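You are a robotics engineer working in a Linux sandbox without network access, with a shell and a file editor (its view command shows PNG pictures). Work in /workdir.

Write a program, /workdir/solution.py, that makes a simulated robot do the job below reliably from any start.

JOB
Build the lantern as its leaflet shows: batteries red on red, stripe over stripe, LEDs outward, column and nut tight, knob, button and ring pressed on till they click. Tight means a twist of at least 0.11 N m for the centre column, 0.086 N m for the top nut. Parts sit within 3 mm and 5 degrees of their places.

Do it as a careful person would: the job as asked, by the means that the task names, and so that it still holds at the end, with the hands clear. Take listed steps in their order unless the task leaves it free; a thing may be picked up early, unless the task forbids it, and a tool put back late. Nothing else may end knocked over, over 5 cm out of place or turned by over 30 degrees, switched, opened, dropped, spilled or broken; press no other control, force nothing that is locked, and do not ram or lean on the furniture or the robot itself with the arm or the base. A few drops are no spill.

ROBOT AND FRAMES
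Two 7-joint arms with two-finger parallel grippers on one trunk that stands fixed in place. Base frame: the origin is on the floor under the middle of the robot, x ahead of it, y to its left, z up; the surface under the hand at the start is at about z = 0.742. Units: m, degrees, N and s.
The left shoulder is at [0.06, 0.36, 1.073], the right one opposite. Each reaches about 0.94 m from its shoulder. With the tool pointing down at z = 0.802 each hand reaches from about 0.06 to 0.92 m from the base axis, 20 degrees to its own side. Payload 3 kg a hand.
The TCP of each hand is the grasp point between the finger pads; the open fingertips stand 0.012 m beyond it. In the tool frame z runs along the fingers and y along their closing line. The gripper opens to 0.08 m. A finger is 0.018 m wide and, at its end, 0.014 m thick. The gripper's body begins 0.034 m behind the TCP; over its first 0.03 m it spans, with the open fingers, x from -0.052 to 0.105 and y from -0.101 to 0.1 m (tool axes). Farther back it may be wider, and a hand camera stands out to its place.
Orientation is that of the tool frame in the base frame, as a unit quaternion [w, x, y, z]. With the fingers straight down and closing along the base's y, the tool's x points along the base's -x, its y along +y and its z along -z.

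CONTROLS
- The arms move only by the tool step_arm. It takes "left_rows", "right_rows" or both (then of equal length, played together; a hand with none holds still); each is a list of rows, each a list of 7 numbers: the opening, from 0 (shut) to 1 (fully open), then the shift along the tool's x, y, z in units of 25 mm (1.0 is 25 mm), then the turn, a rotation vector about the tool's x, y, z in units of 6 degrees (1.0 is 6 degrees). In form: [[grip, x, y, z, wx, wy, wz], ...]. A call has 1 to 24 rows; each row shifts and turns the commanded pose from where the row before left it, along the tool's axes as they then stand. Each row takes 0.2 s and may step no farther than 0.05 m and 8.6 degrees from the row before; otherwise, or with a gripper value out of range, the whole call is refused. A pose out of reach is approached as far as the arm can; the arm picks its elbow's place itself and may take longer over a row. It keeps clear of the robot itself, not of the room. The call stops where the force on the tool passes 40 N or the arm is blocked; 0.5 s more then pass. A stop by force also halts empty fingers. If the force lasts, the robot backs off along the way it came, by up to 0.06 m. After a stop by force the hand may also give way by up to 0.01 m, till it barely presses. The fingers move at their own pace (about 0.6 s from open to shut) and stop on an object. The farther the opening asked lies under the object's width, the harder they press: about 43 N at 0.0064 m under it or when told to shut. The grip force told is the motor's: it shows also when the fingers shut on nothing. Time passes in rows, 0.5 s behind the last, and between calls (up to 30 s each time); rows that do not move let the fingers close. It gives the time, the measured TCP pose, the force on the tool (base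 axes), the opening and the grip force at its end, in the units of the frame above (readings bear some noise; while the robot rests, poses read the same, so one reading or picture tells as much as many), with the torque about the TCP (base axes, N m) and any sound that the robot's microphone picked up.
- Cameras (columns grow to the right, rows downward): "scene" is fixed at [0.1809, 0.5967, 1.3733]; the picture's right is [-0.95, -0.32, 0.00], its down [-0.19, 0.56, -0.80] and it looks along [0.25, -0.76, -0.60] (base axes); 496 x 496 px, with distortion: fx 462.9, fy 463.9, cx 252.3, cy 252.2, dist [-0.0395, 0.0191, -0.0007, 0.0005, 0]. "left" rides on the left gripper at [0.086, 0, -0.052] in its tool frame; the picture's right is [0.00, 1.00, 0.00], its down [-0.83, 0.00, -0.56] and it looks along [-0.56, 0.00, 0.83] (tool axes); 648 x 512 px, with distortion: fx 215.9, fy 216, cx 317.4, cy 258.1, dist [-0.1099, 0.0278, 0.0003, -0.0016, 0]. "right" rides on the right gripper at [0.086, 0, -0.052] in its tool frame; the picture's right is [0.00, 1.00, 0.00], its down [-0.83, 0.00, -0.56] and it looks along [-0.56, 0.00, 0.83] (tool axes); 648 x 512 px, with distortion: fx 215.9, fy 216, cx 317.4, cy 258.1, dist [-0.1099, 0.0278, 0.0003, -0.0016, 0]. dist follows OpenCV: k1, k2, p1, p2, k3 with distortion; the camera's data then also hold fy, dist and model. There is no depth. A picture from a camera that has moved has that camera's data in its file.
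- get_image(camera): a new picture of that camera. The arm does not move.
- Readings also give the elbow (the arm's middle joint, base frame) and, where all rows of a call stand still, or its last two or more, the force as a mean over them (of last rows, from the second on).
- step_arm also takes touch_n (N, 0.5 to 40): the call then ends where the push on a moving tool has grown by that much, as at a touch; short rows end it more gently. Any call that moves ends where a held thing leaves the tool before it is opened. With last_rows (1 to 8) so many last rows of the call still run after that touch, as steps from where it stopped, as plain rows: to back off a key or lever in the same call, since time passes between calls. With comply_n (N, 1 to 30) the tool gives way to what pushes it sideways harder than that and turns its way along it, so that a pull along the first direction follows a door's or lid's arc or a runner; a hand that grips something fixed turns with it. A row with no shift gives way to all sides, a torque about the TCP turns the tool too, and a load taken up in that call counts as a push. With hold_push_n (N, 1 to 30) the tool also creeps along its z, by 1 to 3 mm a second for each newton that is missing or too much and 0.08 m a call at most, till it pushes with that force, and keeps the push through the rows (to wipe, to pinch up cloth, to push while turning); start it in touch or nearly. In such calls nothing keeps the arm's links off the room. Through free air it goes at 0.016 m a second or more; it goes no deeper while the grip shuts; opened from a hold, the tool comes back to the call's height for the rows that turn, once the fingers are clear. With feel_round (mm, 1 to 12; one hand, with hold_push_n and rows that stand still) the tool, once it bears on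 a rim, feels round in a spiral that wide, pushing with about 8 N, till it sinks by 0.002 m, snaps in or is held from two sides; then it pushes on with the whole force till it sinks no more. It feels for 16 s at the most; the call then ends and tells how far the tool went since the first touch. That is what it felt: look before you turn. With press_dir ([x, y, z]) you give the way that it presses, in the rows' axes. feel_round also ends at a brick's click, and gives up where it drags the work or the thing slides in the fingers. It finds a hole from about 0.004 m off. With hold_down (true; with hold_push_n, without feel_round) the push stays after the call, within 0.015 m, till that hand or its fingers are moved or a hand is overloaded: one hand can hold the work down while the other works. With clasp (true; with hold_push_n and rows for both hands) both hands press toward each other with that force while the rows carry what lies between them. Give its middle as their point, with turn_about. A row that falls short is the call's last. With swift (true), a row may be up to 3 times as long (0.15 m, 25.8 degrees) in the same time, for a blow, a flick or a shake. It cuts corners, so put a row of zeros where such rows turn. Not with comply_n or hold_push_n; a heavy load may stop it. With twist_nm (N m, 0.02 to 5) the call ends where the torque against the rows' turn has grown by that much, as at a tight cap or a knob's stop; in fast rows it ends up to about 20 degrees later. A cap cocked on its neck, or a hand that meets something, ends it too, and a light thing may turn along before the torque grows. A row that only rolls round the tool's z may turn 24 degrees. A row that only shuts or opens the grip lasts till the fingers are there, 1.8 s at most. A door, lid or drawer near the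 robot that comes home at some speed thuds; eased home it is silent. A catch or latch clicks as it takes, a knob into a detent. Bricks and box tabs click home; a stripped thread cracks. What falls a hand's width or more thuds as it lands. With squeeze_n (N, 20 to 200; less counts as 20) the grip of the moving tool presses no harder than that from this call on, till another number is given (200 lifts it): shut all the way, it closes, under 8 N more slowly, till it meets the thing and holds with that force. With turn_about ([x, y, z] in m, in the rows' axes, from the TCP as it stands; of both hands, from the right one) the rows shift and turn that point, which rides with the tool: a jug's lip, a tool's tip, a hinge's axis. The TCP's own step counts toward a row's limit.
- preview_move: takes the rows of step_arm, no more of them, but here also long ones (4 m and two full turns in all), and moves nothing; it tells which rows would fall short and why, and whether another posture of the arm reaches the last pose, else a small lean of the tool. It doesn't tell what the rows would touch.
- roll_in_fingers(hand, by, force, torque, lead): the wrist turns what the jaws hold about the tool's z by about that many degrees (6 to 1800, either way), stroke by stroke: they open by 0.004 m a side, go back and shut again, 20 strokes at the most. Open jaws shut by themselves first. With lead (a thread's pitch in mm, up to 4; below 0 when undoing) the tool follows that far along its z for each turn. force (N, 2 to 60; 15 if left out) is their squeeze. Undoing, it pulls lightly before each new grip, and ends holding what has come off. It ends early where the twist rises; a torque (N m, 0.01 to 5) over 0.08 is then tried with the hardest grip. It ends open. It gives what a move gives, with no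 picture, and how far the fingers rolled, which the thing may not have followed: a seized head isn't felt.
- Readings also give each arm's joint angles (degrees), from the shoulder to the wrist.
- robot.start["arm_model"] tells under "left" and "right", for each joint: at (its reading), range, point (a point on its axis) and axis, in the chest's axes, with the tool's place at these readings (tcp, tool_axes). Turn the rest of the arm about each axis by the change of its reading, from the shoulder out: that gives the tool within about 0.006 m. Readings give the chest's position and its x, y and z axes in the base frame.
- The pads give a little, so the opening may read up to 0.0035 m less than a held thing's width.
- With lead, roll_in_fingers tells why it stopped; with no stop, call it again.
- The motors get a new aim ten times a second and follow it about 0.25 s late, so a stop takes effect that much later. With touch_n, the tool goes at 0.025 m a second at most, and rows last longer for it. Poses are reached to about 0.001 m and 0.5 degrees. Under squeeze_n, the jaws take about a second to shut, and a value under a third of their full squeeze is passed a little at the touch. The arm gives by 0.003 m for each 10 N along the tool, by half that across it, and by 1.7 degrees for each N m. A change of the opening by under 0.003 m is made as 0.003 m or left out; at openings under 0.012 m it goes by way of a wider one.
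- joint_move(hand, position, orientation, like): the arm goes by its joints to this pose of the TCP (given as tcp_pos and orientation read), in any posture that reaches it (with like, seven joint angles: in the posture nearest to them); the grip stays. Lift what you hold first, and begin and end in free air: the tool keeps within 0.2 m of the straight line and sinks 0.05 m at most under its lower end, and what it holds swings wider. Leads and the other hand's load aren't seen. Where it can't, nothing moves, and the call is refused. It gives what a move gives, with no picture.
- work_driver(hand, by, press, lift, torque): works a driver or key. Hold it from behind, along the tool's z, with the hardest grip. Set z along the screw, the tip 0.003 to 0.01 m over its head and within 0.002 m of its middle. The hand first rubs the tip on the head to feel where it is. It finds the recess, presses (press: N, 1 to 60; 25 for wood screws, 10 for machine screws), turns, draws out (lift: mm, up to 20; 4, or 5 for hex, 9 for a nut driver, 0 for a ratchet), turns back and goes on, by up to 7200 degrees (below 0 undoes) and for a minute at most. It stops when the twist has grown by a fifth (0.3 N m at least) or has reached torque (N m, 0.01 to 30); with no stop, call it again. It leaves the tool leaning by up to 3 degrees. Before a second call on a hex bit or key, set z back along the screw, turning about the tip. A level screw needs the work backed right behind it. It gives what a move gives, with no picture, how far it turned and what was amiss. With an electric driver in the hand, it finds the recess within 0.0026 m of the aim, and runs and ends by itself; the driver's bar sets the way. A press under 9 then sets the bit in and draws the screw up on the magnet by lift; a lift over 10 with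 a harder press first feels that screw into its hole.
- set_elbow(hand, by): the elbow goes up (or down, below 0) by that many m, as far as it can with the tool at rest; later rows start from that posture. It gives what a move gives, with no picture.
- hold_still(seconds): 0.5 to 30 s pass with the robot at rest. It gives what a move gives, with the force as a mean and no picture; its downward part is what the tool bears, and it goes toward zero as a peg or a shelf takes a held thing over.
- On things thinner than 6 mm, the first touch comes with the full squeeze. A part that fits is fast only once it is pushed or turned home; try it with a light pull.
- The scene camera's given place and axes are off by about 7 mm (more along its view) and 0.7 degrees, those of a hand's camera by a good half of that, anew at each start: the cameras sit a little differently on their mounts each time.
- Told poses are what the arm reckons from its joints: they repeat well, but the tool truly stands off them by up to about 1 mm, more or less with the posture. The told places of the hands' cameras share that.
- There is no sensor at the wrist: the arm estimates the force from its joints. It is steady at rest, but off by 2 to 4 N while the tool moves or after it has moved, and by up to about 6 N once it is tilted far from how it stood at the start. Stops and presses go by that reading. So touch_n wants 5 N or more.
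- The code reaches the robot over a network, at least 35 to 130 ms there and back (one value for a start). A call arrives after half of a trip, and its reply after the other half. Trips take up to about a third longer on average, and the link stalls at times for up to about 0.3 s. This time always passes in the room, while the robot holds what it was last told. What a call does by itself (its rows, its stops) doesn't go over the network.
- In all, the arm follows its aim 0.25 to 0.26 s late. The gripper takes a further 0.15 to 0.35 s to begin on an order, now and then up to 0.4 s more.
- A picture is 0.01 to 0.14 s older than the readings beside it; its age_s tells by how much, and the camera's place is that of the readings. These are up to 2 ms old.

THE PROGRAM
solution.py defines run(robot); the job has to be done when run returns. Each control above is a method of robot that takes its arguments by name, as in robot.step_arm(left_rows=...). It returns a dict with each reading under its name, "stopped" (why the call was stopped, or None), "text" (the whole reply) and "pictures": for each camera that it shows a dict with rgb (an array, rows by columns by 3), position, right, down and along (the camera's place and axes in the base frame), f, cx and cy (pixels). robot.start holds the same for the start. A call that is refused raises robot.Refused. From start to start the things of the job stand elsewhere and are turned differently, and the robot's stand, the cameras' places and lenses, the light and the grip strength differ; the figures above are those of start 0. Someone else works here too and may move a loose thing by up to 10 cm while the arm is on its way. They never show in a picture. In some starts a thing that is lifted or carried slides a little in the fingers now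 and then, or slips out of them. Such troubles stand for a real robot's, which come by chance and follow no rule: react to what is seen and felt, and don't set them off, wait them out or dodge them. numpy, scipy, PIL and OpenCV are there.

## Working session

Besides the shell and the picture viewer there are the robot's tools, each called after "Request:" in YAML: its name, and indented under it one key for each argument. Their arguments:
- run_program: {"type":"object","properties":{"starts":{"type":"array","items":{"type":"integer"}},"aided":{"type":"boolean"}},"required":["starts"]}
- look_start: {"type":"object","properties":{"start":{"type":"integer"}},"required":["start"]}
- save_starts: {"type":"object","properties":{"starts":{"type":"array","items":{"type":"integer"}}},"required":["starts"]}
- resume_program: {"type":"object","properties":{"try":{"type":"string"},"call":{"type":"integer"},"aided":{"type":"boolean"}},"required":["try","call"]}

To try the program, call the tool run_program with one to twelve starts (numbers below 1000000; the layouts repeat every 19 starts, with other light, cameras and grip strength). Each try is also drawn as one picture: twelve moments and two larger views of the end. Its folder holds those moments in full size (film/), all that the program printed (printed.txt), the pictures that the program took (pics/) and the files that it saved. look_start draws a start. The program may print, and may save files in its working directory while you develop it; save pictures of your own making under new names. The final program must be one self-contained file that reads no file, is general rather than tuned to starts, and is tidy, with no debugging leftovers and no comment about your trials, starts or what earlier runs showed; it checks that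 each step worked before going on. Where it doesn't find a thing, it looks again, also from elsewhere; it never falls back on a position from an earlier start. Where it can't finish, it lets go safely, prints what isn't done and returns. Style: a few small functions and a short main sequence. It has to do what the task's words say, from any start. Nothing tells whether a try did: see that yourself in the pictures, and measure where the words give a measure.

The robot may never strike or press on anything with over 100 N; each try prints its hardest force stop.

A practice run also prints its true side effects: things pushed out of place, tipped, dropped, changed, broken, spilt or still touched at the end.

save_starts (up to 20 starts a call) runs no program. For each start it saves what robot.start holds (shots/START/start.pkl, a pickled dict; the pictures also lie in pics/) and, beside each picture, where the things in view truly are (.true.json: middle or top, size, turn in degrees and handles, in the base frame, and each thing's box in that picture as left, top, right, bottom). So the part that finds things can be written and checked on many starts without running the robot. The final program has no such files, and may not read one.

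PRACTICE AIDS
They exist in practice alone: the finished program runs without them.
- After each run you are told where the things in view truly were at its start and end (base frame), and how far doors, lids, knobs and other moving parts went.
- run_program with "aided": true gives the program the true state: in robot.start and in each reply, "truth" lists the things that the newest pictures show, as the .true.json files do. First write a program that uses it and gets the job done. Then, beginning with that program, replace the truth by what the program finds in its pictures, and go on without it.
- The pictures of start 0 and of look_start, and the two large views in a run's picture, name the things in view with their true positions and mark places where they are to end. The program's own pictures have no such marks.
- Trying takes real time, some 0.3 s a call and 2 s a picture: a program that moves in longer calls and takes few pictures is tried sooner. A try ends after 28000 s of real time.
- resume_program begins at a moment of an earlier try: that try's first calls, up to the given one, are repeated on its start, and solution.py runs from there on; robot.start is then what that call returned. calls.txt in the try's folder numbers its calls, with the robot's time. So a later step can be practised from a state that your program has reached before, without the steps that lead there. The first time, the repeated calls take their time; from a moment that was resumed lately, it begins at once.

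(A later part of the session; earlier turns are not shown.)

```bash
cd /workdir && cat src/a_geom.py src/b_vision.py src/c_parts.py
```

```text
import contextlib
import copy
import functools
import itertools
import time
from dataclasses import dataclass

import cv2
import numpy as np
from scipy import ndimage
from scipy.spatial.transform import Rotation

MM = 0.001


# ---------------------------------------------------------------- frames

def frame(pos=(0, 0, 0), yaw=0.0, pitch=0.0, roll=0.0):
    """A 4 x 4 pose; the turns (degrees) are about z, then the new y, then the new x."""
    T = np.eye(4)
    T[:3, :3] = Rotation.from_euler("ZYX", [yaw, pitch, roll], degrees=True).as_matrix()
    T[:3, 3] = pos
    return T


def twist(x):
    """The pose for a small shift x[:3] and a rotation vector x[3:]."""
    T = np.eye(4)
    T[:3, :3] = cv2.Rodrigues(np.array(x[3:6], float))[0]
    T[:3, 3] = x[:3]
    return T


def inv(T):
    return np.linalg.inv(T)


def apply(T, points):
    return np.asarray(points) @ T[:3, :3].T + T[:3, 3]


def moved(T, shift):
    """T, shifted along the base axes."""
    T = T.copy()
    T[:3, 3] += shift
    return T


def nudged(T, x, about=(0, 0, 0)):
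    """T, shifted by x[:3] and turned by x[3:] along the base axes, about one of its points."""
    pivot = frame(apply(T, about))
    return pivot @ twist(x) @ inv(pivot) @ T


def raised(T, height):
    return moved(T, (0, 0, height))


def yaw_of(T):
    return np.degrees(np.arctan2(T[1, 0], T[0, 0]))


def tilt_of(T):
    return np.degrees(np.arccos(np.clip(T[2, 2], -1, 1)))


def wrap(angle, period=360.0):
    return (angle + period / 2) % period - period / 2


def norm(v):
    return np.linalg.norm(v, axis=-1)

# ---------------------------------------------------------------- pictures and outline fitting

CAMERA = frame((0.0864, 0, -0.0512), 0, -34.21) @ frame(yaw=90)
# Weights of red, green, blue, of thin bright lines and of greyness, by which an outline stands out.
LIGHT, DARK, RIDGE = np.array([[.8, .2, 0, 0, 0], [-.3, -.3, -.4, 0, 0], [0, 0, 0, 2, 0]], np.float32)
GREEN, RED, BLUE = np.array([[0, 1, -1, 0, 0], [.35, -.35, 0, 0, 0], [0, 0, 1, 0, 0]], np.float32)
WARM, YELLOW, GREY = np.array([[1, 0, -1, 0, 0], [.5, .5, -1, 0, 0], [0, 0, 0, 0, 1]], np.float32)


def cylinder(radius, z0, z1=None, x=0.0, y=0.0):
    """Corner points of an upright cylinder, or of a disc; sizes in mm."""
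    a = np.linspace(0, 2 * np.pi, 40, endpoint=False)
    rims = [np.c_[x + radius * np.cos(a), y + radius * np.sin(a), np.full(40, z)] for z in (z0, z1) if z is not None]
    return np.vstack(rims) * MM


def block(sx, sy, z0, z1=None, x=0.0, y=0.0, corner=0.0):
    """Corner points of a block with rounded upright edges, or of a flat patch; sizes in mm."""
    a = np.radians(np.concatenate([90 * k + np.linspace(0, 90, 7 if corner else 1) for k in range(4)]))
    signs = np.repeat([[1, 1], [-1, 1], [-1, -1], [1, -1]], len(a) // 4, axis=0)
    xy = signs * [sx / 2 - corner, sy / 2 - corner] + corner * np.c_[np.cos(a), np.sin(a)] + [x, y]
    return np.vstack([np.c_[xy, np.full(len(xy), z)] for z in (z0, z1) if z is not None]) * MM


def sample(image, uv):
    uv = uv.astype(np.float32)
    return cv2.remap(image, uv[..., 0], uv[..., 1], cv2.INTER_NEAREST if image.dtype == np.uint8 else cv2.INTER_CUBIC)


class View:
    """A hand camera's picture, freed of lens distortion, with the tool pose at which it was taken."""

    def __init__(self, picture, tool, width, mount):
        self.K = np.array([[picture["f"], 0, picture["cx"]], [0, picture["fy"], picture["cy"]], [0, 0, 1]])
        size = picture["rgb"].shape[1::-1]
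        maps = cv2.initUndistortRectifyMap(self.K, np.array(picture["dist"], float), None, self.K, size, cv2.CV_32FC1)
        rgb = cv2.remap(picture["rgb"].astype(np.float32), *maps, cv2.INTER_CUBIC)
        lines = cv2.morphologyEx(cv2.GaussianBlur(rgb[..., 0], (0, 0), 0.8), cv2.MORPH_TOPHAT,
                                 cv2.getStructuringElement(cv2.MORPH_ELLIPSE, (9, 9)))
        smooth = cv2.GaussianBlur(rgb, (0, 0), 0.6)
        grey = cv2.morphologyEx(-100 * np.ptp(smooth, axis=2) / (smooth.max(2) + 10), cv2.MORPH_OPEN, np.ones((3, 3)))
        self.image, self.layers = np.dstack([rgb, lines, grey]), {}
        self.tool, self.width, self.mount = tool, width, mount

    @property
    def camera(self):
        return self.tool @ self.mount

    def pixels(self, points):
        """Pixels of points that are given in the camera's frame."""
        return points[..., :2] / np.maximum(points[..., 2:], 1e-3) * self.K.diagonal()[:2] + self.K[:2, 2]

    def project(self, points):
        return self.pixels(apply(inv(self.camera), points))

    def layer(self, colour):
        if tuple(colour) not in self.layers:
            self.layers[tuple(colour)] = self.image @ colour
        return self.layers[tuple(colour)]

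    def open_pixels(self, covers=()):
        """A mask of what is hidden neither by the hand nor by convex covers, given by their corners."""
        mask = np.zeros(self.image.shape[:2], np.uint8)
        mask[4:-4, 4:-4] = 1
        half = self.width / 2 / MM
        hand = [block(44, 200, -34, -40)]
        for side in (1, -1):
            hand += [block(17.6, 14.2, -5.8, 10, y=side * (half + 7.1)),
                     np.vstack([block(17.6, 6, -5.8, y=side * (half + 11.5)), block(21, 26, -34, y=side * (half + 13)),
                                block(21, 12, -20, y=side * (half + 20))])]
        for corners in [apply(self.tool, piece) for piece in hand] + list(covers):
            hull = cv2.convexHull(self.project(corners).round().astype(np.int32))
            cv2.fillConvexPoly(mask, hull, 0)
        return cv2.erode(mask, np.ones((3, 3), np.uint8))


def outline(view, corners, to_camera, spacing=2.0):
    """Points along the outline of a convex piece, their pixels, and the outward normals there."""
    uv = view.pixels(apply(to_camera, corners))
    a = cv2.convexHull(uv.astype(np.float32), returnPoints=False).ravel()
    b = np.roll(a, -1)
    length = norm(uv[b] - uv[a]) + 1e-9
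    ends = np.cumsum(length)
    count = int(np.clip(ends[-1] / spacing, 12, 250))
    at = (np.arange(count) + 0.5) * ends[-1] / count
    k = np.searchsorted(ends, at)
    t = ((ends[k] - at) / length[k])[:, None]
    points = t * corners[a[k]] + (1 - t) * corners[b[k]]
    along = (uv[b[k]] - uv[a[k]]) / length[k, None]
    return points, view.pixels(apply(to_camera, points)), np.c_[along[:, 1], -along[:, 0]]


def faces_away(corners, to_camera):
    """Whether a piece is a flat patch that is seen from behind."""
    normal = np.cross(corners[1] - corners[0], corners[-1] - corners[0])
    flat = np.abs((corners - corners[0]) @ normal).max() < 1e-6 * norm(normal)
    return flat and apply(to_camera, corners[0]) @ (to_camera[:3, :3] @ normal) > 0


def find_edges(view, pieces, to_camera, reach, mask=None):
    """Looks across each outline for the step in its colour: model points, edge pixels, normals, step sizes."""
    steps = np.arange(-reach - 1.5, reach + 1.51, 0.5)
    found = []
    for corners, colour in pieces:
        points, uv, normal = outline(view, corners, to_camera)
        profile = sample(view.layer(colour), uv[:, None] + steps[None, :, None] * normal[:, None])
        slope = -ndimage.gaussian_filter1d(profile, 1.5, axis=1, order=1, mode="nearest") * 2
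        k = np.argmax(slope[:, 2:-2] * (1 - 0.4 * (steps[2:-2] / (reach + 1)) ** 2), axis=1) + 2
        rows = np.arange(len(k))
        k = k - 1 + np.argmax([slope[rows, k + d] for d in (-1, 0, 1)], axis=0)
        before, peak, after = (slope[rows, k + d] for d in (-1, 0, 1))
        offset = steps[k] + 0.25 * (before - after) / np.minimum(before - 2 * peak + after, -1e-6)
        strength = np.where((peak >= before) & (peak >= after), peak, 0)
        keep = np.ones(len(k), bool) if mask is None else sample(mask, uv[None])[0] > 0
        keep &= not faces_away(corners, to_camera)
        edge = uv + np.clip(offset, -99, 99)[:, None] * normal
        found.append([column[keep] for column in (points, edge, normal, strength)])
    return [np.concatenate(column) for column in zip(*found)]


def fit(sightings, spread, reaches=(8, 4, 2.5, 2), weakest=2.5):
    """Fits parameters x, from zero and of the given spread, so that outlines lie on edges.

    A sighting is (view, mask, pieces, place), where place(x) is the pieces' pose in the camera's frame.
    Returns x and, for each sighting, the share of its outline that is matched.
    """
    spread = np.array(spread, float)
    x = np.zeros(len(spread))
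    for reach in reaches:
        edges = [find_edges(view, pieces, place(x * spread), reach, mask) for view, mask, pieces, place in sightings]
        trust = [np.clip(e[3] / weakest - 0.5, 0, 1.5) / 1.5 for e in edges]

        def misfit(x):
            return [((view.pixels(apply(place(x * spread), points)) - uv) * normal).sum(1)
                    for (view, _, _, place), (points, uv, normal, _) in zip(sightings, edges)]

        r = np.concatenate(misfit(x))
        J = np.array([(np.concatenate(misfit(x + 0.01 * e)) - r) / 0.01 for e in np.eye(len(x))]).T
        step = np.zeros(len(x))
        for scale in np.geomspace(reach, max(reach / 4, 0.5), 6):
            weight = np.concatenate(trust) / (1 + ((r + J @ step) / scale) ** 2) ** 2
            step = -np.linalg.solve(J.T @ (J * weight[:, None]) + np.eye(len(x)), J.T @ (weight * r) + x)
        x = x + step
    return x * spread, [float(np.sum(t * (np.abs(r) < 1.2)) / max(len(t), 10)) for t, r in zip(trust, misfit(x))]


def fit_standing(views, pieces, pose, covers=(), shift=0.004, turn=0.1, **options):
    """The pose of a thing that has slid or turned a little on the table, and the share of its outline that is matched."""
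    def placed(x):
        return nudged(pose, [x[0], x[1], 0, 0, 0, x[2]])

    sightings = [(v, v.open_pixels(covers), pieces, lambda x, c=inv(v.camera): c @ placed(x)) for v in views]
    x, shares = fit(sightings, [shift, shift, turn], **options)
    return placed(x), float(np.mean(shares))


def finger_pieces(width):
    half = width / 2 / MM
    return [piece for side in (1, -1) for piece in (
        (block(18.9, 8.8, -4.5, 9.8, x=-0.65, y=side * (half + 5.0)), DARK),
        (block(0.02, 5.05, -4.5, 10.0, x=8.8, y=side * (half + 11.92)), LIGHT))]


def mount_by_fingers(view):
    """A first guess of how a camera sits on its hand."""
    tries = []
    for dx, dy in itertools.product((-0.006, 0, 0.006), repeat=2):
        start = CAMERA @ frame((dx, dy, 0))
        x, shares = fit([(view, None, finger_pieces(view.width), lambda x: inv(start @ frame(x)))], [0.005] * 3,
                        reaches=(12, 8, 4, 2))
        tries.append((shares[0], start @ frame(x)))
    return max(tries, key=lambda t: t[0])[1]


def calibrate(views, things):
    """How a camera truly sits on its hand, from the fingers and from things (pieces, pose) seen from several sides."""
    start = views[0].mount
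    sightings = []
    for view in views:
        sightings.append((view, None, finger_pieces(view.width), lambda x: inv(start @ twist(x[:6]))))
        mask = view.open_pixels()
        for k, (pieces, pose) in enumerate(things):
            def place(x, tool=view.tool, pose=pose, k=6 + 3 * k):
                return inv(tool @ start @ twist(x[:6])) @ pose @ twist([x[k], x[k + 1], 0, 0, 0, x[k + 2]])
            sightings.append((view, mask, pieces, place))
    x, _ = fit(sightings, [0.004] * 3 + [0.007] * 3 + [0.004, 0.004, 0.05] * len(things), reaches=(8, 4, 2.5, 2))
    return start @ twist(x[:6])
# ---------------------------------------------------------------- the things (mm, from the middle of their foot)

@dataclass
class Kind:
    looks: list             # convex pieces, each with the colour step at its outline
    body: list              # blocks (sx, sy, z0, z1, corner, x, y) that it fills
    key: tuple = None       # a flat outline and its colour step, by which it is searched
    yaws: tuple = (0,)      # turns of the key that are tried
    faces: int = 1          # turns that the key cannot tell apart
    least: float = 0.45     # the score from which it counts as found
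    tries: int = 20         # how many of the key's best matches are looked at
    chance: float = 0.1     # the score that other things may reach in the search for it after a fall
    marks: tuple = ()       # further pieces that tell how it lies after a fall
    rest: tuple = (0, 0, 0, 0, 0, 0)    # how it lies on the table: shift (mm), yaw, pitch and roll

    @property
    def round(self):
        return all(len(body) > 4 and body[0] == 2 * body[4] for body in self.body)

    @property
    def pieces(self):
        return self.looks + list(self.marks)

    @property
    def corners(self):
        return np.vstack([corners for corners, _ in self.pieces])

    @property
    def middle(self):
        return (self.corners.min(0) + self.corners.max(0)) / 2


def round_body(diameter, z0, z1, x=0.0, y=0.0):
    return diameter, diameter, z0, z1, diameter / 2, x, y


SOCKETS = [(31, 31), (-31, 31), (-31, -31), (31, -31)]
RACKS = {"rod rack": {"rod 1": 105, "rod 2": 63, "rod 3": 21, "rod 4": -21, "column": -67},
         "board rack": {"board 1": 63, "board 2": 21, "board 3": -21, "board 4": -63}}
SHEET = frame(pitch=-60) @ frame((0.15, 0, 0))
EYE, FRONT, UNDER = frame((0, 0, 0.0285), roll=90), frame(pitch=-90), frame(roll=180)
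TORUS = np.vstack([cylinder(15 + 3 * np.cos(a), 3 * np.sin(a)) for a in np.radians(np.arange(-90, 91, 30))])

KINDS = {
    "mat": Kind([(block(666, 830, 0), -WARM)],
                [(2000, 200, 0, 900, 0, 0, -650), (200, 2000, 0, 900, 0, 450), (700, 400, 0, 10, 0, 0, 650),
                 (140, 400, 0, 55, 0, -15, 673), (700, 400, 0, 120, 0, 0, 880)],
                (block(666, 830, 0), -WARM), least=0, tries=1),
    "leaflet": Kind([(apply(SHEET, block(300, 420, 0)), LIGHT)], [(200, 420, 0, 10, 0, 100)],
                    (block(24, 420, 0, x=12), LIGHT), tuple(range(-24, 25, 2)), least=0, tries=2),
    "rod rack": Kind([(block(52, 258, 0, 6), WARM)], [(52, 258, 0, 6), (24, 212, 0, 30, 0, 0, 19), round_body(7, 0, 20, 4, -111)],
                     (block(52, 258, 6), WARM), (-6, -3, 0, 3, 6), least=0.3),
    "board rack": Kind([(block(52, 162, 0, 6), WARM)], [(52, 162, 0, 6), (18, 158, 0, 19)],
                       (block(52, 162, 6), WARM), (-6, -3, 0, 3, 6), least=0.3),
    "deck": Kind([(block(99.2, 99.2, 0, 35.3, corner=15.6), GREEN), (cylinder(25.7, 35.3, 49.4), LIGHT),
                  (cylinder(4.25, 49.4), DARK), (cylinder(2.65, 35.3, 43.8, y=40), RED)]
                 + [(block(14.9, 2.45, 49.4, y=y), DARK) for y in (15, -15)]
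                 + [(block(2.45, 14.9, 49.4, x=x), DARK) for x in (15, -15)]
                 + [(cylinder(3.1, 50.7, x=x, y=y), DARK) for x, y in SOCKETS],
                 [(100, 100, 0, 37, 15), round_body(52, 0, 51), round_body(6, 0, 46, 0, 40), round_body(6, 0, 46, 0, -40)]
                 + [round_body(13, 0, 52, x, y) for x, y in SOCKETS],
                 (block(99, 99, 28, corner=15), GREEN), tuple(range(0, 90, 9)), 4, 0.3),
    "hood": Kind([(np.vstack([cylinder(54, 0, 7), cylinder(17.5, 26)]), GREEN), (cylinder(4.3, 26), DARK)],
                 [round_body(108, 0, 9), round_body(72, 0, 16), round_body(36, 0, 28)], (cylinder(54, 5), GREEN), least=0.3),
    "base": Kind([(np.vstack([block(99, 99, 0, 10.5, corner=15), block(92, 92, 19, corner=11)]), GREEN),
                  (cylinder(6.9, 15), RED), (cylinder(4.5, 15), DARK),
                  (block(12, 18, 4, x=25, y=19.3), RED), (block(12, 18, 4, x=25, y=-19.3), RED)],
                 [(100, 100, 0, 20, 15)], (block(97, 97, 12, corner=14), GREEN), tuple(range(0, 90, 9)), 4, 0.3),
    "battery": Kind([(block(65, 22, 0, 35), -BLUE), (block(13, 22, 0, 35, x=26), RED)], [(65, 22, 0, 36)],
                    (cylinder(11, 26, x=26), RED), faces=24,
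                    marks=[(block(7, 5, 35.2, x=26, y=y), -WARM) for y in (5, -5)]),
    "retainer": Kind([(cylinder(25, 0, 13), LIGHT), (cylinder(7.5, 13), DARK)], [round_body(50, 0, 14)],
                     (cylinder(25, 11), LIGHT), chance=0.2,
                     marks=[(apply(UNDER, cylinder(21, 0)), DARK), (apply(UNDER, cylinder(7.5, -10)), DARK)]),
    "ring": Kind([(apply(EYE, TORUS), YELLOW), (apply(EYE, cylinder(11.7, -0.1, 0.1)), -YELLOW), (cylinder(8, 0, 14.5), YELLOW)],
                 [round_body(16, 0, 15), (36, 6, 10.5, 46.5)], (cylinder(18, 5), YELLOW), faces=18,
                 rest=(0, 28.1, 10.2, 0, 0, 99.5)),
    "nut": Kind([(cylinder(14.8, 3.5, 11), GREY + DARK), (cylinder(3.6, 11), DARK)], [round_body(30, 0, 12)],
                (cylinder(14.7, 8), DARK), chance=0.3, marks=[(apply(UNDER, cylinder(3.6, 0)), DARK)]),
    "button": Kind([(cylinder(7, 0, 13), RED)], [round_body(14, 0, 14)], (cylinder(7.5, 8), RED), chance=0.3,
                   marks=[(apply(UNDER, cylinder(3.2, 0)), -LIGHT)]),
    "knob": Kind([(cylinder(8.2, 0, 13), DARK)], [round_body(17, 0, 14)], (cylinder(9, 8), DARK), chance=0.3,
                 marks=[(apply(UNDER, cylinder(3.2, 0)), DARK)]),
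    "globe": Kind([(cylinder(29, 0, 91), LIGHT), (cylinder(29.2, 91), RIDGE), (cylinder(26.3, 91), -RIDGE)],
                  [round_body(58, 0, 92)], (cylinder(30.5, 91), RIDGE), least=0.2),
    "board": Kind([(block(1.6, 14, 0, 70), GREY)], [(4, 15, 0, 70)], chance=0.3,
                  marks=[(apply(FRONT, block(5, 5, 1.4, x=z)), YELLOW) for z in range(18, 59, 10)]
                  + [(apply(FRONT, block(9, 4.5, 0.8, x=5, y=y)), YELLOW) for y in (3.3, -3.3)]),
    "rod": Kind([(cylinder(3, 0, 91), GREY)], [round_body(7, 0, 91)], chance=0.2),
    "column": Kind([(cylinder(3.5, 0, 53), GREY), (cylinder(8, 53, 119), GREY), (cylinder(6.5, 119, 137), GREY),
                    (cylinder(3.5, 137, 176), GREY)],
                   [round_body(8, 0, 176), round_body(18, 53, 137)]),
}
```

```bash
cd /workdir && cat src/d_arm.py src/f_bench.py
```

```text
# ---------------------------------------------------------------- room to move

TABLE = 0.742


def lattice(x0, x1, y0, y1, z0, z1, step=5):
    """Points on the faces of a box, but for its back, too close for a rod to pass between them; sizes in mm."""
    axes = [np.linspace(a, b, int(np.ceil(abs(b - a) / step)) + 1) for a, b in ((x0, x1), (y0, y1), (z0, z1))]
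    points = np.stack(np.meshgrid(*axes), -1).reshape(-1, 3)
    return points[((points == [x0, y0, z1]) | (points == [x1, y1, z1])).any(1)] * MM


@functools.cache
def hand_points(opening):
    """Points on the hand's surface, in the tool's frame."""
    half = opening / 2 / MM
    finger = np.vstack([lattice(-9, 9, half, half + 14.2, -6, 12, 4), lattice(-10, 10, half, half + 21, -14, -6),
                        lattice(-11, 11, half, half + 27, -34, -14)])
    body = [lattice(-21, 21, -101, 101, -55, -34), lattice(-32, 32, -101, 101, -95, -60), lattice(-52, -25, -17, 17, -75, -41),
            lattice(70, 107, -23, 23, -85, -42), lattice(30, 70, -12, 12, -100, -70), lattice(-50, 50, -50, 50, -220, -100, 8)]
    return np.vstack([finger, finger * [1, -1, 1]] + body)


class Solid:
    """A block with rounded upright edges that a hand must keep off; sizes in mm."""

    def __init__(self, pose, sx, sy, z0, z1, corner=0.0, x=0.0, y=0.0):
        self.pose = pose @ frame(np.array([x, y, (z0 + z1) / 2]) * MM)
        self.half, self.corner = np.array([sx, sy, z1 - z0]) / 2 * MM, corner * MM
        extent = np.abs(self.pose[:3, :3]) @ self.half
        self.low, self.high = self.pose[:3, 3] - extent, self.pose[:3, 3] + extent

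    def distance(self, points):
        beyond = np.abs((points - self.pose[:3, 3]) @ self.pose[:3, :3]) - self.half
        flat = beyond[:, :2] + self.corner
        side = norm(np.maximum(flat, 0)) + np.minimum(flat.max(1), 0) - self.corner
        return np.hypot(np.maximum(side, 0), np.maximum(beyond[:, 2], 0)) + np.minimum(np.maximum(side, beyond[:, 2]), 0)


def clearance(tool, points, solids, enough=0.03):
    """How near the points, which ride with the tool, come to any of the solids."""
    points = apply(tool, points)
    low, high = points.min(0), points.max(0)
    least = enough
    for solid in solids:
        if (solid.low - least < high).all() and (solid.high + least > low).all():
            near = points[((points > solid.low - enough) & (points < solid.high + enough)).all(1)]
            least = min(least, solid.distance(near).min(initial=enough))
    return least


# ---------------------------------------------------------------- arms

SWING = 0.05        # how far an elbow may stand aside


def pointing(pos, yaw=0.0, lean=0.0, sway=0.0):
    """Tool pose with the fingers down; a lean takes the wrist to the camera's side, a sway to a finger's side."""
    return frame(pos, yaw, 180 - lean, sway)


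def backed(tool, distance):
    return tool @ frame((0, 0, -distance))


def heading(tool):
    return np.degrees(np.arctan2(-tool[0, 1], tool[1, 1]))


def between(a, b, step=0.04, turn=8.0, spin=0.0):
    """Poses on the straight way from a to b, without a; spin is the part of the turn that is about the vertical."""
    rotation = Rotation.from_matrix(a[:3, :3].T @ (frame(yaw=-spin) @ b)[:3, :3]).as_rotvec()
    shift = b[:3, 3] - a[:3, 3]
    count = max(1, int(np.ceil(max(norm(shift) / step, (np.degrees(norm(rotation)) + abs(spin)) / turn))))
    poses = []
    for t in np.arange(1, count + 1) / count:
        poses.append(frame(yaw=spin * t) @ a @ twist([0, 0, 0, *rotation * t]))
        poses[-1][:3, 3] = a[:3, 3] + shift * t
    return poses


class Chain:
    """An arm's joints, to tell what it reaches with ease."""

    def __init__(self, model, chest, side):
        self.rest, self.limits = np.array(model["at"]), np.array(model["range"])
        self.points, self.axes = np.array(model["point"]) + chest, np.array(model["axis"])
        self.tool = frame(np.array(model["tcp"]) + chest)
        self.tool[:3, :3] = Rotation.from_matrix(np.array(model["tool_axes"]).T).as_matrix()
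        self.sign = 1 if side == "right" else -1

    def bearing(self, tool):
        offset = tool[:3, 3] - self.points[0]
        return np.degrees(np.arctan2(offset[1], offset[0]))

    def wound(self, tool):
        """The tool's heading, counted the way round that the wrist can turn."""
        middle = self.bearing(tool) + 45 * self.sign
        return middle + wrap(heading(tool) - middle)

    def forward(self, joints):
        T, points, axes = np.eye(4), [], []
        for point, axis, angle in zip(self.points, self.axes, np.radians(joints - self.rest)):
            points.append(apply(T, point))
            axes.append(T[:3, :3] @ axis)
            turn = twist([0, 0, 0, *axis * angle])
            turn[:3, 3] = point - turn[:3, :3] @ point
            T = T @ turn
        return T @ self.tool, np.array(points), np.array(axes)

    def solve(self, tool, joints=None):
        """Joint angles for a tool pose, or None: the nearest to the given ones, or else those with the elbow up."""
        bearing, free = self.bearing(tool), [1, 1, joints is not None, 1, 1, 1, 1]
        if joints is None:
            joints = np.array([self.sign * bearing, 25, 0, 105, 0, 50, self.sign * (bearing - self.wound(tool))])
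        for _ in range(25):
            now, points, axes = self.forward(joints)
            error = np.r_[tool[:3, 3] - now[:3, 3], 0.3 * cv2.Rodrigues(tool[:3, :3] @ now[:3, :3].T)[0].ravel()]
            if norm(error) < 0.001:
                return joints
            J = np.vstack([np.cross(axes, now[:3, 3] - points).T, 0.3 * axes.T]) * free
            step = np.degrees(J.T @ np.linalg.solve(J @ J.T + 1e-4 * np.eye(6), error))
            joints = joints + step / max(1, np.abs(step).max() / 25)
        return None

    def swing(self, joints):
        """How far the elbow stands aside from the upright plane through shoulder and wrist."""
        points = self.forward(joints)[1]
        across = np.cross((0, 0, 1), points[5] - points[1])
        return abs((points[3] - points[1]) @ across) / norm(across)

    def ease(self, joints):
        """Degrees left to the nearest joint limit, stretched elbow or straight wrist; below 0 if out of reach."""
        if joints is None:
            return -90.0
        return min((joints - self.limits[:, 0]).min(), (self.limits[:, 1] - joints).min(), joints[3] - 30, joints[5] + 5)

    def balls(self, joints):
        """Centres and radii of balls that wrap the elbow, the forearm and the wrist."""
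        tool, points, axes = self.forward(joints)
        back, inward, wrist = -self.sign * axes[4], self.sign * axes[5], points[5]
        centres = [points[3] + 0.06 * axes[3], points[3] - 0.06 * axes[3], wrist + 0.29 * back, wrist + 0.22 * back,
                   wrist + 0.16 * back + 0.05 * inward, wrist + 0.08 * back + 0.07 * inward, wrist + 0.075 * inward, wrist,
                   points[6] - 0.08 * tool[:3, 2], points[6] - 0.125 * tool[:3, 2]]
        return np.array(centres), np.array([65, 65, 65, 62, 55, 50, 60, 60, 55, 55]) * MM

    def clearance(self, joints, solids):
        centres, radii = self.balls(joints)
        lowest = (centres[:, 2] - radii).min()
        return min([0.1] + [(solid.distance(centres) - radii).min() for solid in solids if solid.high[2] > lowest - 0.06])


class Arm:
    def __init__(self, robot, side):
        self.robot, self.side = robot, side
        self.chain = Chain(robot.start["arm_model"][side], np.array(robot.start["chest position"]), side)
        self.home = pointing((0.48, -0.36 * self.chain.sign, 1.38))
        self.mount, self.opening, self.heard, self.dropped = CAMERA, 0.08, "", False
        self.read(robot.start)

    def read(self, reply):
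        self.reply = reply
        w, x, y, z = reply[self.side + "_orientation"]
        self.pose = frame(reply[self.side + "_tcp_pos"])
        self.pose[:3, :3] = Rotation.from_quat([x, y, z, w]).as_matrix()
        self.force = np.array(reply[self.side + "_force"], float)
        self.width = reply[self.side + "_gripper_width"]
        self.joints = np.array(reply[self.side + "_joint angles"], float)
        self.heard += str(reply.get("heard", ""))
        self.dropped |= f"({self.side} hand): the held thing left" in (reply.get("stopped") or "")
        return reply

    @property
    def pushed(self):
        return norm(self.force) > 13

    def row(self, a, b):
        d = inv(a) @ b
        turn = Rotation.from_matrix(d[:3, :3]).as_rotvec(degrees=True)
        return [float(v) for v in (self.opening / 0.08, *d[:3, 3] / 0.025, *turn / 6)]

    def follow(self, poses, **options):
        """Leads the tool through the poses; False if it was stopped on the way."""
        rows = [self.row(a, b) for a, b in zip([self.pose] + poses, poses)]
        for i in range(0, len(rows), 24):
            if self.read(self.robot.step_arm(**{self.side + "_rows": rows[i:i + 24]}, **options))["stopped"]:
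                return False
        return True

    def leg(self, a, b, **pace):
        return between(a, b, spin=self.chain.wound(b) - self.chain.wound(a), **pace)

    def way(self, targets, **pace):
        return [pose for a, b in zip([self.pose, *targets], targets) for pose in self.leg(a, b, **pace)]

    def move(self, *targets, step=0.04, turn=8.0, **options):
        return self.follow(self.way(targets, step=step, turn=turn) + [targets[-1]] * 2, **options)

    def settle(self, goal, within=0.0003):
        """Goes to the goal and takes out what the joints fall short by."""
        for _ in range(4):
            self.move(goal, step=0.01)
            if norm((goal - self.pose)[:3, 3] * [1, 1, 0.4]) < within or self.pushed:
                break

    def probe(self, goal, force=6.0, step=0.002):
        """Goes slowly to the goal, unless the tool is pushed back by the force; tells if it was."""
        return not self.follow(between(self.pose, goal, step), touch_n=force)

    def raise_elbow(self):
        """Takes out the sideways swing that the elbow gathers on long ways."""
        if self.chain.swing(self.joints) > SWING:
            log("swing", round(self.chain.swing(self.joints), 3), self.joints, vec(self.pose))
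            self.read(self.robot.set_elbow(hand=self.side, by=0.2))
            log("  now", round(self.chain.swing(self.joints), 3), self.joints, vec(self.pose), self.reply["stopped"])

    def go_home(self):
        """Goes home by the joints, which brings them into their plain posture."""
        x, y, z, w = Rotation.from_matrix(self.home[:3, :3]).as_quat().tolist()
        try:
            self.read(self.robot.joint_move(hand=self.side, position=self.home[:3, 3].tolist(), orientation=[w, x, y, z],
                                            like=self.chain.solve(self.home).tolist()))
        except self.robot.Refused as refusal:
            log("REFUSED", refusal)
            self.move(self.home)
        log("  now home", vec(self.pose), self.joints, self.reply["stopped"], self.reply["t"])

    def grip(self, opening, **options):
        self.opening = opening
        return self.follow([self.pose], **options)

    def look(self):
        picture = self.robot.get_image(camera=self.side)["pictures"][self.side]
        return View(picture, self.pose, self.width, self.mount)
# ---------------------------------------------------------------- the two arms at the table

class Trouble(Exception):
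    """A step did not work."""


class Lost(Trouble):
    """A thing is not where it should be: on its spot, or in the fingers."""

    def __init__(self, name, how, *likely):
        super().__init__(f"the {name} {how}")
        self.name, self.likely = name, likely


# Places (x, y, heading) from which the hands look at the table: first always, then only for what is missed.
SURVEY = {"left": [(0.72, 0.16, -20), (0.52, -0.05, -80), (0.50, 0.22, 0)],
          "right": [(0.50, -0.37, 0), (0.72, -0.37, 20), (0.55, -0.10, 80)]}
MORE_VIEWS = [(0.72, -0.27, 110), (0.70, 0.10, -120), (0.70, -0.42, 70), (0.68, -0.08, 100), (0.40, -0.42, 0),
              (0.40, -0.15, 0), (0.40, 0.15, 0), (0.58, 0.28, -60), (0.56, -0.44, 60)]
LOOKOUT = 1.045


@functools.cache
def body_points(name):
    return np.vstack([block(sx, sy, z, None, x, y, corner) for sx, sy, z0, z1, corner, x, y in bodies_of(name)
                      for z in np.linspace(z0, z1, int((z1 - z0) / 12) + 2)])


@dataclass
class Load:
    """The thing in a hand."""
    name: str
    pose: np.ndarray        # in the tool's frame
    width: float


class Bench:
    """The two arms, and what is known of the table and of the lantern so far."""

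    def __init__(self, robot):
        self.robot = robot
        self.arms = [Arm(robot, "left"), Arm(robot, "right")]
        self.arm, self.load = self.arms[0], None
        self.scene, self.built, self.fallen = Scene(), {"base": np.eye(4)}, set()
        self.failed = []        # tool poses that did not do what they should

    def survey(self):
        """Finds all things, and how the cameras sit."""
        views = []
        for arm in self.arms[::-1]:
            arm.move(raised(arm.pose, max(0, 1.05 - arm.pose[2, 3])))
            arm.go_home()
        for arm in self.arms:
            views.append([])
            for x, y, yaw in SURVEY[arm.side]:
                arm.move(pointing((x, y, LOOKOUT), yaw, -15))
                views[-1].append(arm.look())
            arm.go_home()
            mount = mount_by_fingers(views[-1][0])
            for view in views[-1]:
                view.mount = mount
        self.scene.map_table(views)
        for arm, own in zip(self.arms, views):
            arm.mount = own[0].mount
        self.look_again([name for name in (*RACKS, *LOOSE) if name not in self.scene], sum(views, []))

    def look_again(self, missing, views):
        """Looks at the table from ever more sides, and then from near, for things that have not shown yet."""
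        for x, y, yaw in MORE_VIEWS:
            if missing:
                self.use(self.arms[int(y < 0)])
                self.travel(pointing((x, y, LOOKOUT), yaw, -15))
                views.append(self.arm.look())
                missing = [name for name in missing if not self.scene.find(name, views)]
        for name in missing:
            if name in RACKS:
                raise Trouble(f"the {name} is nowhere to be seen")
            self.scene[name] = self.scene["mat"]
            self.look_for(name)

    def look_round(self, x, y, solids):
        """Pictures of a spot from three sides, each from as near as the hand can get."""
        self.use(self.arms[int(y < 0)])
        arm, views = self.arm, []
        solids, bearing = self.obstacles(arm) + solids, arm.chain.bearing(frame((x, y, 0)))
        middle = bearing + 45 * arm.chain.sign
        for yaw in middle + np.array([-115, 0, 115]) * np.sign(middle - arm.chain.wound(arm.pose) + 0.01):
            for height, back in itertools.product((0.13, 0.17, 0.21, 0.25, 0.29), (0, 0.05, -0.05, 0.1)):
                tool = pointing(apply(frame((x, y, TABLE + height), bearing), (-back, 0, 0)), yaw)
                if self.comfort(arm, tool, arm.opening, solids) > 0.6:
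                    self.travel(tool, solids)
                    views.append(arm.look())
                    break
        return views

    def look_for(self, name, *likely):
        """Finds a thing that has fallen or was moved, first round the likely poses, then ever farther from the first."""
        spots = [apply(self.scene["mat"], (x, y, 0))[:2] for x in (-0.24, -0.08, 0.08) for y in np.arange(-0.4, 0.41, 0.16)]
        old, finds = self.scene.pop(name), []
        likely = [*likely, old]
        for spot in [likely[0][:2, 3]] + sorted(spots, key=lambda spot: norm(spot - likely[0][:2, 3])):
            views = self.look_round(*spot, [solid for pose in likely for solid in solids_of(name, pose)])
            finds.append(search_fallen(self.scene, name, views, spot, likely) if views[1:] else (old, 0))
            pose, score = max(finds, key=lambda find: find[1])
            log("look for", name, spot, len(views), round(finds[-1][1], 2), vec(pose), apply(pose, kind_of(name).middle) * 1000, round(tilt_of(pose)))
            if score > kind_of(name).chance * (1 - len(finds) / 50):
                in_rack = rack_of(name) and name not in self.fallen and norm((pose - old)[:3, 3]) < 0.004 and tilt_of(pose) < 8
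                self.scene[name] = old if in_rack else pose
                self.fallen |= set() if in_rack else {name}
                return
        raise Trouble(f"the {name} is nowhere to be seen")

    def set_lantern(self, pose):
        for name, place in self.built.items():
            self.scene[name] = pose @ place

    def use(self, arm):
        """Makes an arm the working one, with the other out of its way and its own shoulder not twisted round."""
        if arm is not self.arm or abs(arm.joints[2]) > 35:
            self.park()
        self.arm = arm

    def park(self):
        """Takes the working hand up into the open, and from there home."""
        arm = self.arm
        if norm(arm.pose[:3, 3] - arm.home[:3, 3]) > 0.01:
            middle, spread = np.array([0.55, -0.1 * arm.chain.sign, 1.1]), (0.07, 0.18, 0)
            self.travel(pointing(np.clip(arm.pose[:3, 3], middle - spread, middle + spread), heading(arm.pose)), patient=False)
            arm.go_home()
            self.check_load()

    def other(self, arm):
        return self.arms[arm is self.arms[0]]

    def obstacles(self, arm, *without):
        return [Solid(self.other(arm).home, 230, 230, -450, 20, 100)] + self.scene.solids(*without)

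    def check_load(self):
        arm, load = self.arm, self.load
        if load and (arm.dropped or arm.width < max(load.width - 0.004, 0.00035)):
            self.load, last = None, arm.pose @ load.pose
            log("LOST", load.name, vec(arm.pose), arm.width, arm.reply["t"])
            arm.opening = min(load.width + 0.004, 0.08)
            arm.move(backed(arm.pose, 0.03), step=0.01)
            raise Lost(load.name, "slipped out of the fingers", frame((*last[:2, 3], TABLE + 0.006), yaw_of(last)))

    def move(self, *targets, **pace):
        arrived = self.arm.move(*targets, **pace)
        if np.abs((self.arm.pose - targets[-1]) * (1, 1, 1, 10)).max() > 0.04: log("SHORT", vec(inv(targets[-1]) @ self.arm.pose), self.arm.joints, self.arm.reply["stopped"])
        self.check_load()
        if not arrived:
            raise Trouble("the arm was stopped on its way")

    def ways(self, goal):
        """Ways to the goal, lowest first: up, across and down, also with a swerve away from the side wall."""
        start = self.arm.pose
        lowest = min(max(start[2, 3], goal[2, 3]), min(start[2, 3], goal[2, 3]) + 0.1)
        for height in lowest + np.r_[0:0.3:0.02, -0.02:-0.11:-0.02]:
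            ends = [raised(end, max(0, height - end[2, 3])) for end in (start, goal)]
            yield ends
            if min(start[1, 3], goal[1, 3]) < -0.38:
                yield [ends[0]] + [moved(end, (0, max(0, -0.38 - end[1, 3]), 0)) for end in ends] + [ends[1]]

    def arm_follows(self, stops, solids, room):
        """Whether the joints can lead the tool through the stops, with the arm clear of everything as its elbow swings."""
        chain, joints, way = self.arm.chain, self.arm.joints, self.arm.way(stops)
        ease, room = min(chain.ease(joints) - 3, -15), min(chain.clearance(joints, solids) - 0.003, room)
        descent = len(self.arm.way(stops[:-1]))
        for k, pose in enumerate(way):
            plain = chain.solve(pose)
            joints = plain if k == descent and chain.swing(joints) > SWING else chain.solve(pose, joints)
            if chain.ease(plain) < ease or joints is None or chain.clearance(joints, solids) < room:
                log("arm cannot follow", vec(pose), plain, joints)
                return False
        return True

    def travel(self, goal, solids=None, gap=0.015, patient=True):
        """Takes the working hand to the goal over the lowest clear way, or if there is none, by way of its home."""
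        arm, carried = self.arm, [self.load] * bool(self.load)
        points = np.vstack([hand_points(round(max(arm.opening, arm.width), 3))]
                           + [apply(load.pose, body_points(load.name)) for load in carried])
        solids = solids or self.obstacles(arm, *[load.name for load in carried])
        gap = min([gap] + [clearance(raised(end, 0.3), points, solids[1:]) - 0.002 for end in (arm.pose, goal)])
        for stops in self.ways(goal):
            across = [stops[0]] + [pose for a, b in zip(stops, stops[1:]) for pose in arm.leg(a, b, step=0.015, turn=6)]
            clear = all(clearance(pose, points, solids[1:], gap + MM) >= gap for pose in across)
            if clear and self.arm_follows(stops + [goal], solids, 0.003 if patient else -0.005):
                self.move(*stops, step=0.025 if carried else 0.04)
                arm.raise_elbow()
                return self.move(goal, step=0.015)
        if not patient:
            raise Trouble("there is no clear way for the arm")
        log("NO WAY", vec(arm.pose), arm.joints, vec(goal))
        self.park()
        self.travel(goal, solids, patient=False)

    def comfort(self, arm, tool, opening, solids):
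        """1 or more where the hand has room and the arm is at ease, below 0 where it cannot go."""
        points = hand_points(round(opening, 3))
        too_far = norm(tool[:3, 3] - arm.chain.points[0]) > 0.95 or arm.chain.sign * arm.chain.bearing(tool) > 66
        if too_far or tool[2, 2] > -0.45 or apply(tool, points)[:, 2].min() < TABLE - MM:
            return -9.0
        room = min(clearance(pose, points, solids) for pose in (tool, backed(tool, 0.03)))
        if room < 0:
            return -1 + room
        postures = [arm.chain.solve(raised(tool, up)) for up in (0, 0.08)]
        ease = min(map(arm.chain.ease, postures))
        if ease > 0:
            room = min(room, arm.chain.clearance(postures[0], solids) / 2)
        natural = 1 - abs(arm.chain.wound(tool) - arm.chain.bearing(tool)) / 180 - 30 * max(0, arm.chain.sign * tool[1, 3] - 0.17)
        doubt = 0.2 ** sum(np.abs((tool - pose) * (1, 1, 1, 50)).max() < 0.2 for pose in self.failed)
        return doubt * (min(room / 0.008, ease / 20, 1) + 0.1 * (min(room / 0.03, 1) + min(ease / 45, 1) + natural))
```

```bash
cd /workdir && cat src/g_handling.py
```

```text
# ---------------------------------------------------------------- taking things and putting them in place

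PECKS = sorted(itertools.product(np.arange(-3, 4) * 1.2 * MM, np.arange(-2, 3) * MM), key=lambda p: np.hypot(p[0], 1.5 * p[1]))


def see_on_table(bench, name):
    """Corrects a thing's pose by a picture from near; a thing in a rack goes by its rack."""
    scene, seen = bench.scene, rack_of(name) or name
    options = dict(shift=0.001, turn=0.005, reaches=(4, 2.5, 2)) if rack_of(name) else {}
    pose, share = fit_standing([bench.arm.look()], kind_of(seen).looks, scene[seen], scene.covers(name, seen), **options)
    log("see", name, (pose - scene[seen])[:2, 3] * 1000, round(share, 2))
    if share < kind_of(seen).least or (norm((pose - scene[seen])[:3, 3]) > 0.004 and seen == name):
        raise Lost(name, "is not where it was")
    scene[name] = pose @ inv(scene[seen]) @ scene[name]


def close_on(arm, name, grip):
    """Shuts the fingers on a thing; what they then hold, if it is as wide as it should be."""
    for _ in range(3):
        if arm.grip(0, squeeze_n=part_of(name).squeeze):
            break
        arm.grip(grip.opening)
    arm.dropped = False
    log("gripped", name, arm.side, round(arm.width * 1000, 1), vec(arm.pose), arm.joints, arm.reply["t"])
    if abs(arm.width - grip.width) < 0.003 and arm.width > 0.0004:
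        return Load(name, inv(grip.pose), arm.width)
    arm.grip(grip.opening)


def take(bench, plan):
    """Picks a thing up."""
    arm, name, grip, scene = plan.arm, plan.name, plan.grip, bench.scene
    bench.use(arm)
    scene[name], arm.opening = scene[name] @ plan.spin, grip.opening
    hover = raised(backed(scene[name] @ grip.pose, 0.025), 0.025)
    if name in bench.fallen:
        bench.travel(hover)
    else:
        bench.travel(pointing(hover[:3, 3], yaw_of(scene[name])) if family(name) == "board" else hover)
        see_on_table(bench, name)
    goal = scene[name] @ grip.pose
    bench.move(raised(backed(goal, 0.025), 0.025), backed(goal, 0.025))
    if not arm.probe(raised(goal, 0.004), 8, 0.0025):
        if name == "base" or lowest(goal, hand_points(round(grip.opening, 3))) < TABLE + 0.002:
            arm.settle(raised(goal, 0.004))
            arm.probe(raised(goal, -0.004), step=0.001)
            log("floor", (arm.pose - goal)[:3, 3] * 1000, arm.force)
            goal = raised(goal, (arm.pose - goal)[2, 3] + 0.0002)
        arm.settle(goal, 0.0006)
        bench.load = None if arm.pushed else close_on(arm, name, grip)
    if not bench.load:
        bench.failed.append(goal)
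        bench.move(backed(goal, 0.04), step=0.01)
        raise Lost(name, "was missed by the fingers")
    bench.load.pose[0, 3] = (inv(arm.pose) @ scene[name])[0, 3]
    bench.move(moved(arm.pose, 0.05 * (scene[name] if tilt_of(scene[name]) < 30 else np.eye(4))[:3, 2]), step=0.01)


def let_go(bench, pose):
    """Opens the fingers on a thing that now stands at the pose, and draws the hand back."""
    arm, load = bench.arm, bench.load
    bench.load, bench.scene[load.name] = None, pose
    arm.grip(min(load.width + part_of(load.name).free * MM, 0.08))
    bench.move(backed(arm.pose, 0.05), step=0.01)


def touch_table(bench, tool):
    """Lowers the held thing onto a free spot, with the tool as given over the origin; tells how much too soon it touched."""
    arm, load = bench.arm, bench.load
    spot, solids = free_spot(bench, load.name, arm) * (1, 1, 0), bench.obstacles(arm, load.name)

    def worth(goal):
        """A lying thing is best left with its top toward the robot, but with its foot if it is to be passed on."""
        facing = (goal @ load.pose)[0, 2] * (0.2 if part_of(load.name).passing else -0.4)
        return min(bench.comfort(arm, goal, load.width + 0.016, solids), 0.7) + facing - abs(wrap(heading(goal) - heading(arm.pose))) / 2000

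    goal = max((frame(spot, yaw) @ tool for yaw in ROUND[::2]), key=worth)
    bench.travel(raised(goal, 0.02))
    arm.probe(raised(goal, -0.004), step=0.001)
    bench.check_load()
    log("table", load.name, vec(goal), (arm.pose - goal)[:3, 3] * 1000)
    return (arm.pose - goal)[2, 3]


def set_down(bench):
    """Puts the held thing on a free spot, as near as can be to the way it should lie."""
    load = bench.load
    touch_table(bench, setting_down(load.name, load.pose)[1])
    pose = bench.arm.pose @ load.pose
    let_go(bench, laid_flat(kind_of(load.name), pose))
    bench.fallen.discard(load.name)
    if tilt_of(pose) > 3:
        raise Lost(load.name, "has to be found again")


def shift(bench, name):
    """Moves a thing to a free spot; False if no hand can do so."""
    plan = plan_shift(bench, name)
    log("shift", name, round(plan.worth, 2), plan.arm and (vec(plan.grip.pose), setting_down(name, inv(plan.grip.pose))[0]))
    if plan.worth > 0:
        take(bench, plan)
        set_down(bench)
    return plan.worth > 0


def push(bench, name):
    """Pushes a thing into the open, where it has to be found again; False if no hand can do so."""
    arm, tool, way = plan_push(bench, name)
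    log("push", name, arm and (arm.side, vec(tool), way * 1000))
    if not arm:
        return False
    bench.use(arm)
    arm.opening = 0
    bench.travel(raised(backed(tool, 0.025), 0.025))
    bench.move(backed(tool, 0.025))
    if not arm.probe(raised(tool, 0.004), 8, 0.0025):
        arm.settle(raised(tool, 0.004), 0.0008)
        arm.probe(raised(tool, -0.004), step=0.001)
        log("floor", (arm.pose - tool)[:3, 3] * 1000, arm.force)
        floor = (arm.pose - tool)[2, 3]
        for lift in np.array([-0.3, 0.2, 0.7] if family(name) == "board" else [2.6, 3.2, 3.8]) * MM:
            arm.move(raised(arm.pose, floor + lift - (arm.pose - tool)[2, 3]))
            stuck = arm.probe(moved(raised(tool, floor + lift), way), 12, 0.004)
            log("pushed", (arm.pose - tool)[:3, 3] * 1000, arm.force, stuck)
            if not stuck:
                break
    gone = (arm.pose - tool)[:3, 3] * (1, 1, 0)
    bench.failed.append(tool)
    bench.move(moved(arm.pose, -0.003 * way / norm(way)), backed(arm.pose, 0.05), step=0.01)
    raise Lost(name, "has to be found again", moved(bench.scene[name], gone))


def meeting(bench, second):
    """Where the working hand shows its load to the other one, which is to take it by the second grip, and both hands' poses."""
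    giver, taker, load = bench.arm, bench.other(bench.arm), bench.load
    solids, options = bench.scene.solids(load.name), []
    spins = [spin for spin in part_of(load.name).spins[:len(ROUND)] if abs((load.pose @ spin @ second.pose)[1, 1]) < 0.1]
    for x, y, height, spin in itertools.product((0.5, 0.56, 0.62), (-0.1, 0, 0.1), (0.13, 0.18, 0.23, 0.3), spins):
        given = pointing((x, y, TABLE + height), 90 * giver.chain.sign, 45)
        taken = given @ load.pose @ spin @ second.pose
        ease = min(bench.comfort(arm, raised(tool, -0.03), 0.03, solids) for arm, tool in ((giver, given), (taker, taken)))
        options.append((min(ease, 1.2) + 3 * min(norm((given - bench.scene["base"])[:2, 3]), 0.18) - height, given, taken))
    log("meeting", round(max(o[0] for o in options), 2))
    return max(options, key=lambda option: option[0])[1:]


def hand_over(bench, second):
    """Passes the held thing to the other hand."""
    giver, taker, name = bench.arm, bench.other(bench.arm), bench.load.name
    given, taken = meeting(bench, second)
    bench.travel(given)
    goal, taker.opening, load = giver.pose @ inv(given) @ taken, second.opening, None
    helper = copy.copy(bench)
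    helper.arm, helper.load = taker, None
    helper.travel(backed(goal, 0.12))
    if taker.move(backed(goal, 0.025), step=0.02) and not taker.probe(goal, 8, 0.0025):
        taker.settle(goal, 0.0006)
        load = close_on(taker, name, second)
    giver.read(taker.reply)
    log("handed", vec(giver.pose), giver.joints, giver.force, taker.force, giver.width, taker.reply["stopped"])
    if load:
        giver.grip(giver.width + 0.012)
        bench.arm, bench.load = taker, load
    idle = helper.arm = bench.other(bench.arm)
    idle.move(backed(idle.pose, 0.03), backed(idle.pose, 0.12), step=0.015)
    helper.park()
    bench.arm.read(idle.reply)
    bench.check_load()
    if not load:
        set_down(bench)


def see_lantern(bench):
    """Corrects the lantern's pose by the uppermost of its large parts; False if that was far off."""
    arm, load, scene = bench.arm, bench.load, bench.scene
    top = next(name for name in ("hood", "deck", "base") if name in bench.built)
    covers = scene.covers(*list(bench.built)[:list(bench.built).index(top) + 1], load.name) + covers_of(load.name, arm.pose @ load.pose)
    pose, share = fit_standing([arm.look()], KINDS[top].looks, scene[top], covers, turn=0.001 if top == "hood" else 0.1)
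    log("lantern", top, vec(inv(scene[top]) @ pose)[[0, 1, 5]], round(share, 2))
    sure = share > 0.33 and norm((pose - scene[top])[:3, 3]) < 0.005
    if share <= 0.33:
        views, (x, y, z) = [], scene[top][:3, 3]
        for turn in (-40, 40):
            bench.travel(pointing((x, y, LOOKOUT + 0.04), arm.chain.bearing(scene[top]) + turn) @ frame((-0.04, 0, 0)))
            views.append(arm.look())
        pose, score = search(KINDS[top], views, norm(GRID[..., :2] - (x, y)) < 0.13, [], z - TABLE)
        log("lantern searched", vec(inv(scene[top]) @ pose)[[0, 1, 5]], round(score, 2))
        if score < KINDS[top].least:
            raise Trouble("the lantern is nowhere to be seen")
        pose = frame(pose[:3, 3], yaw_of(scene[top] if top == "hood" else pose))
    bench.set_lantern(pose @ inv(bench.built[top]))
    return sure


def feel_in(bench, goal, pecks):
    """Lowers the held part to the goal, or beside it by one peck after the other; tells if it got there."""
    arm, part = bench.arm, part_of(bench.load.name)
    up = part.rim + 10
    bench.move(raised(goal, part.over * MM), raised(goal, (up + 5) * MM))
    for peck in pecks:
        aim = moved(goal, apply(frame(yaw=heading(goal)), (*peck, 0)))
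        arm.settle(raised(aim, up * MM))
        touched = arm.probe(raised(aim, (part.stop - 7) * MM), step=0.001 if part.rim < 30 else 0.002)
        bench.check_load()
        high = (arm.pose - aim)[2, 3] / MM
        log("lower", bench.load.name, np.array(peck) * 1000, touched, "high", round(high - part.stop, 1), (arm.pose - aim)[:2, 3] * 1000, arm.force, arm.joints)
        if touched and high < part.stop + 3:
            return True
        up = max(high, part.rim) + 3
        bench.move(raised(arm.pose, (up - high) * MM), step=0.01)
    return False


def lower(bench, place):
    """Lines the held part up over its place and lowers it; if it stays too high, it may have slid down in the fingers."""
    load = bench.load
    back = 0.065 if load.name in ("deck", "hood", "nut", "ring") else 0
    for pecks in (PECKS[:3], PECKS[:15], PECKS):
        for _ in range(2):
            bench.travel(raised(bench.scene["base"] @ place @ inv(load.pose), part_of(load.name).over * MM) @ frame((-back, 0, 0)))
            if see_lantern(bench):
                break
        if feel_in(bench, bench.scene["base"] @ place @ inv(load.pose), pecks):
            return
        slid = touch_table(bench, frame((0, 0, TABLE)) @ inv(load.pose))
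        load.pose = moved(load.pose, (0, 0, slid * (abs(slid) > 0.001)))
    let_go(bench, bench.arm.pose @ load.pose)
    raise Lost(load.name, "does not go in")


def free_up(bench, name, targets, snug):
    """Moves a part that is hard to get at, or else a loose thing that stands in its way; False if nothing can be moved."""
    scene, racked = bench.scene, rack_of(name) and name not in bench.fallen
    if not racked and shift(bench, name):
        return True
    loose = [other for other in LOOSE if other not in (name, *bench.built)]
    plan = plan_direct(bench, name, targets, snug, loose) if racked else plan_shift(bench, name, loose)
    if plan.worth > 0.25 and loose:
        hand = scene[name] @ plan.spin @ plan.grip.pose, hand_points(round(plan.grip.opening, 3))
        if shift(bench, min(loose, key=lambda other: clearance(*hand, solids_of(other, scene[other]), 0.1))):
            return True
    return not racked and push(bench, name)


def fetch(bench, kind, targets, snug, enough):
    """Gets a part of a kind into a hand and returns the number of its target; None if something had to be moved first."""
    names = [name for name in bench.scene if family(name) == kind and name not in bench.built]
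    plan = best(plan_direct(bench, name, targets, snug) for name in names)
    if plan.worth < enough and part_of(kind).passing:
        plan = best([plan] + [plan_passing(bench, name, targets, snug) for name in names])
    log("plan", plan.name, round(plan.worth, 2), bool(plan.second))
    if plan.worth < enough and any(free_up(bench, name, targets, snug) for name in names):
        return None
    if plan.worth < 0:
        raise Trouble(f"no hand can get at the {kind}")
    take(bench, plan)
    if plan.second:
        hand_over(bench, plan.second)
    return plan.target


def bring(bench, kind, places, snug=()):
    """Fetches a part and lowers it into one of its places; the hand still holds it, unless it fell right into place."""
    for attempt in range(16):
        try:
            targets = [raised(bench.scene["base"] @ place, part_of(kind).stop * MM) for place in places]
            k = fetch(bench, kind, targets, snug, 0.25 if attempt < 5 else 0.05)
            if k is not None:
                lower(bench, places[k])
                bench.built[bench.load.name] = places[k]
                return bench.load.name
        except Lost as lost:
            log("lost:", lost)
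            seat = bench.scene["base"] @ places[0]
            bench.look_for(lost.name, *lost.likely or [bench.scene[lost.name]], *[seat] * (family(lost.name) == kind))
            offset = inv(seat) @ bench.scene[lost.name]
            if kind in ("retainer", "globe") and norm(offset[:3, 3]) < 0.003 and tilt_of(offset) < 5:
                bench.built[kind] = places[0]
                return kind
    raise Trouble(f"the {kind} could not be brought")
```

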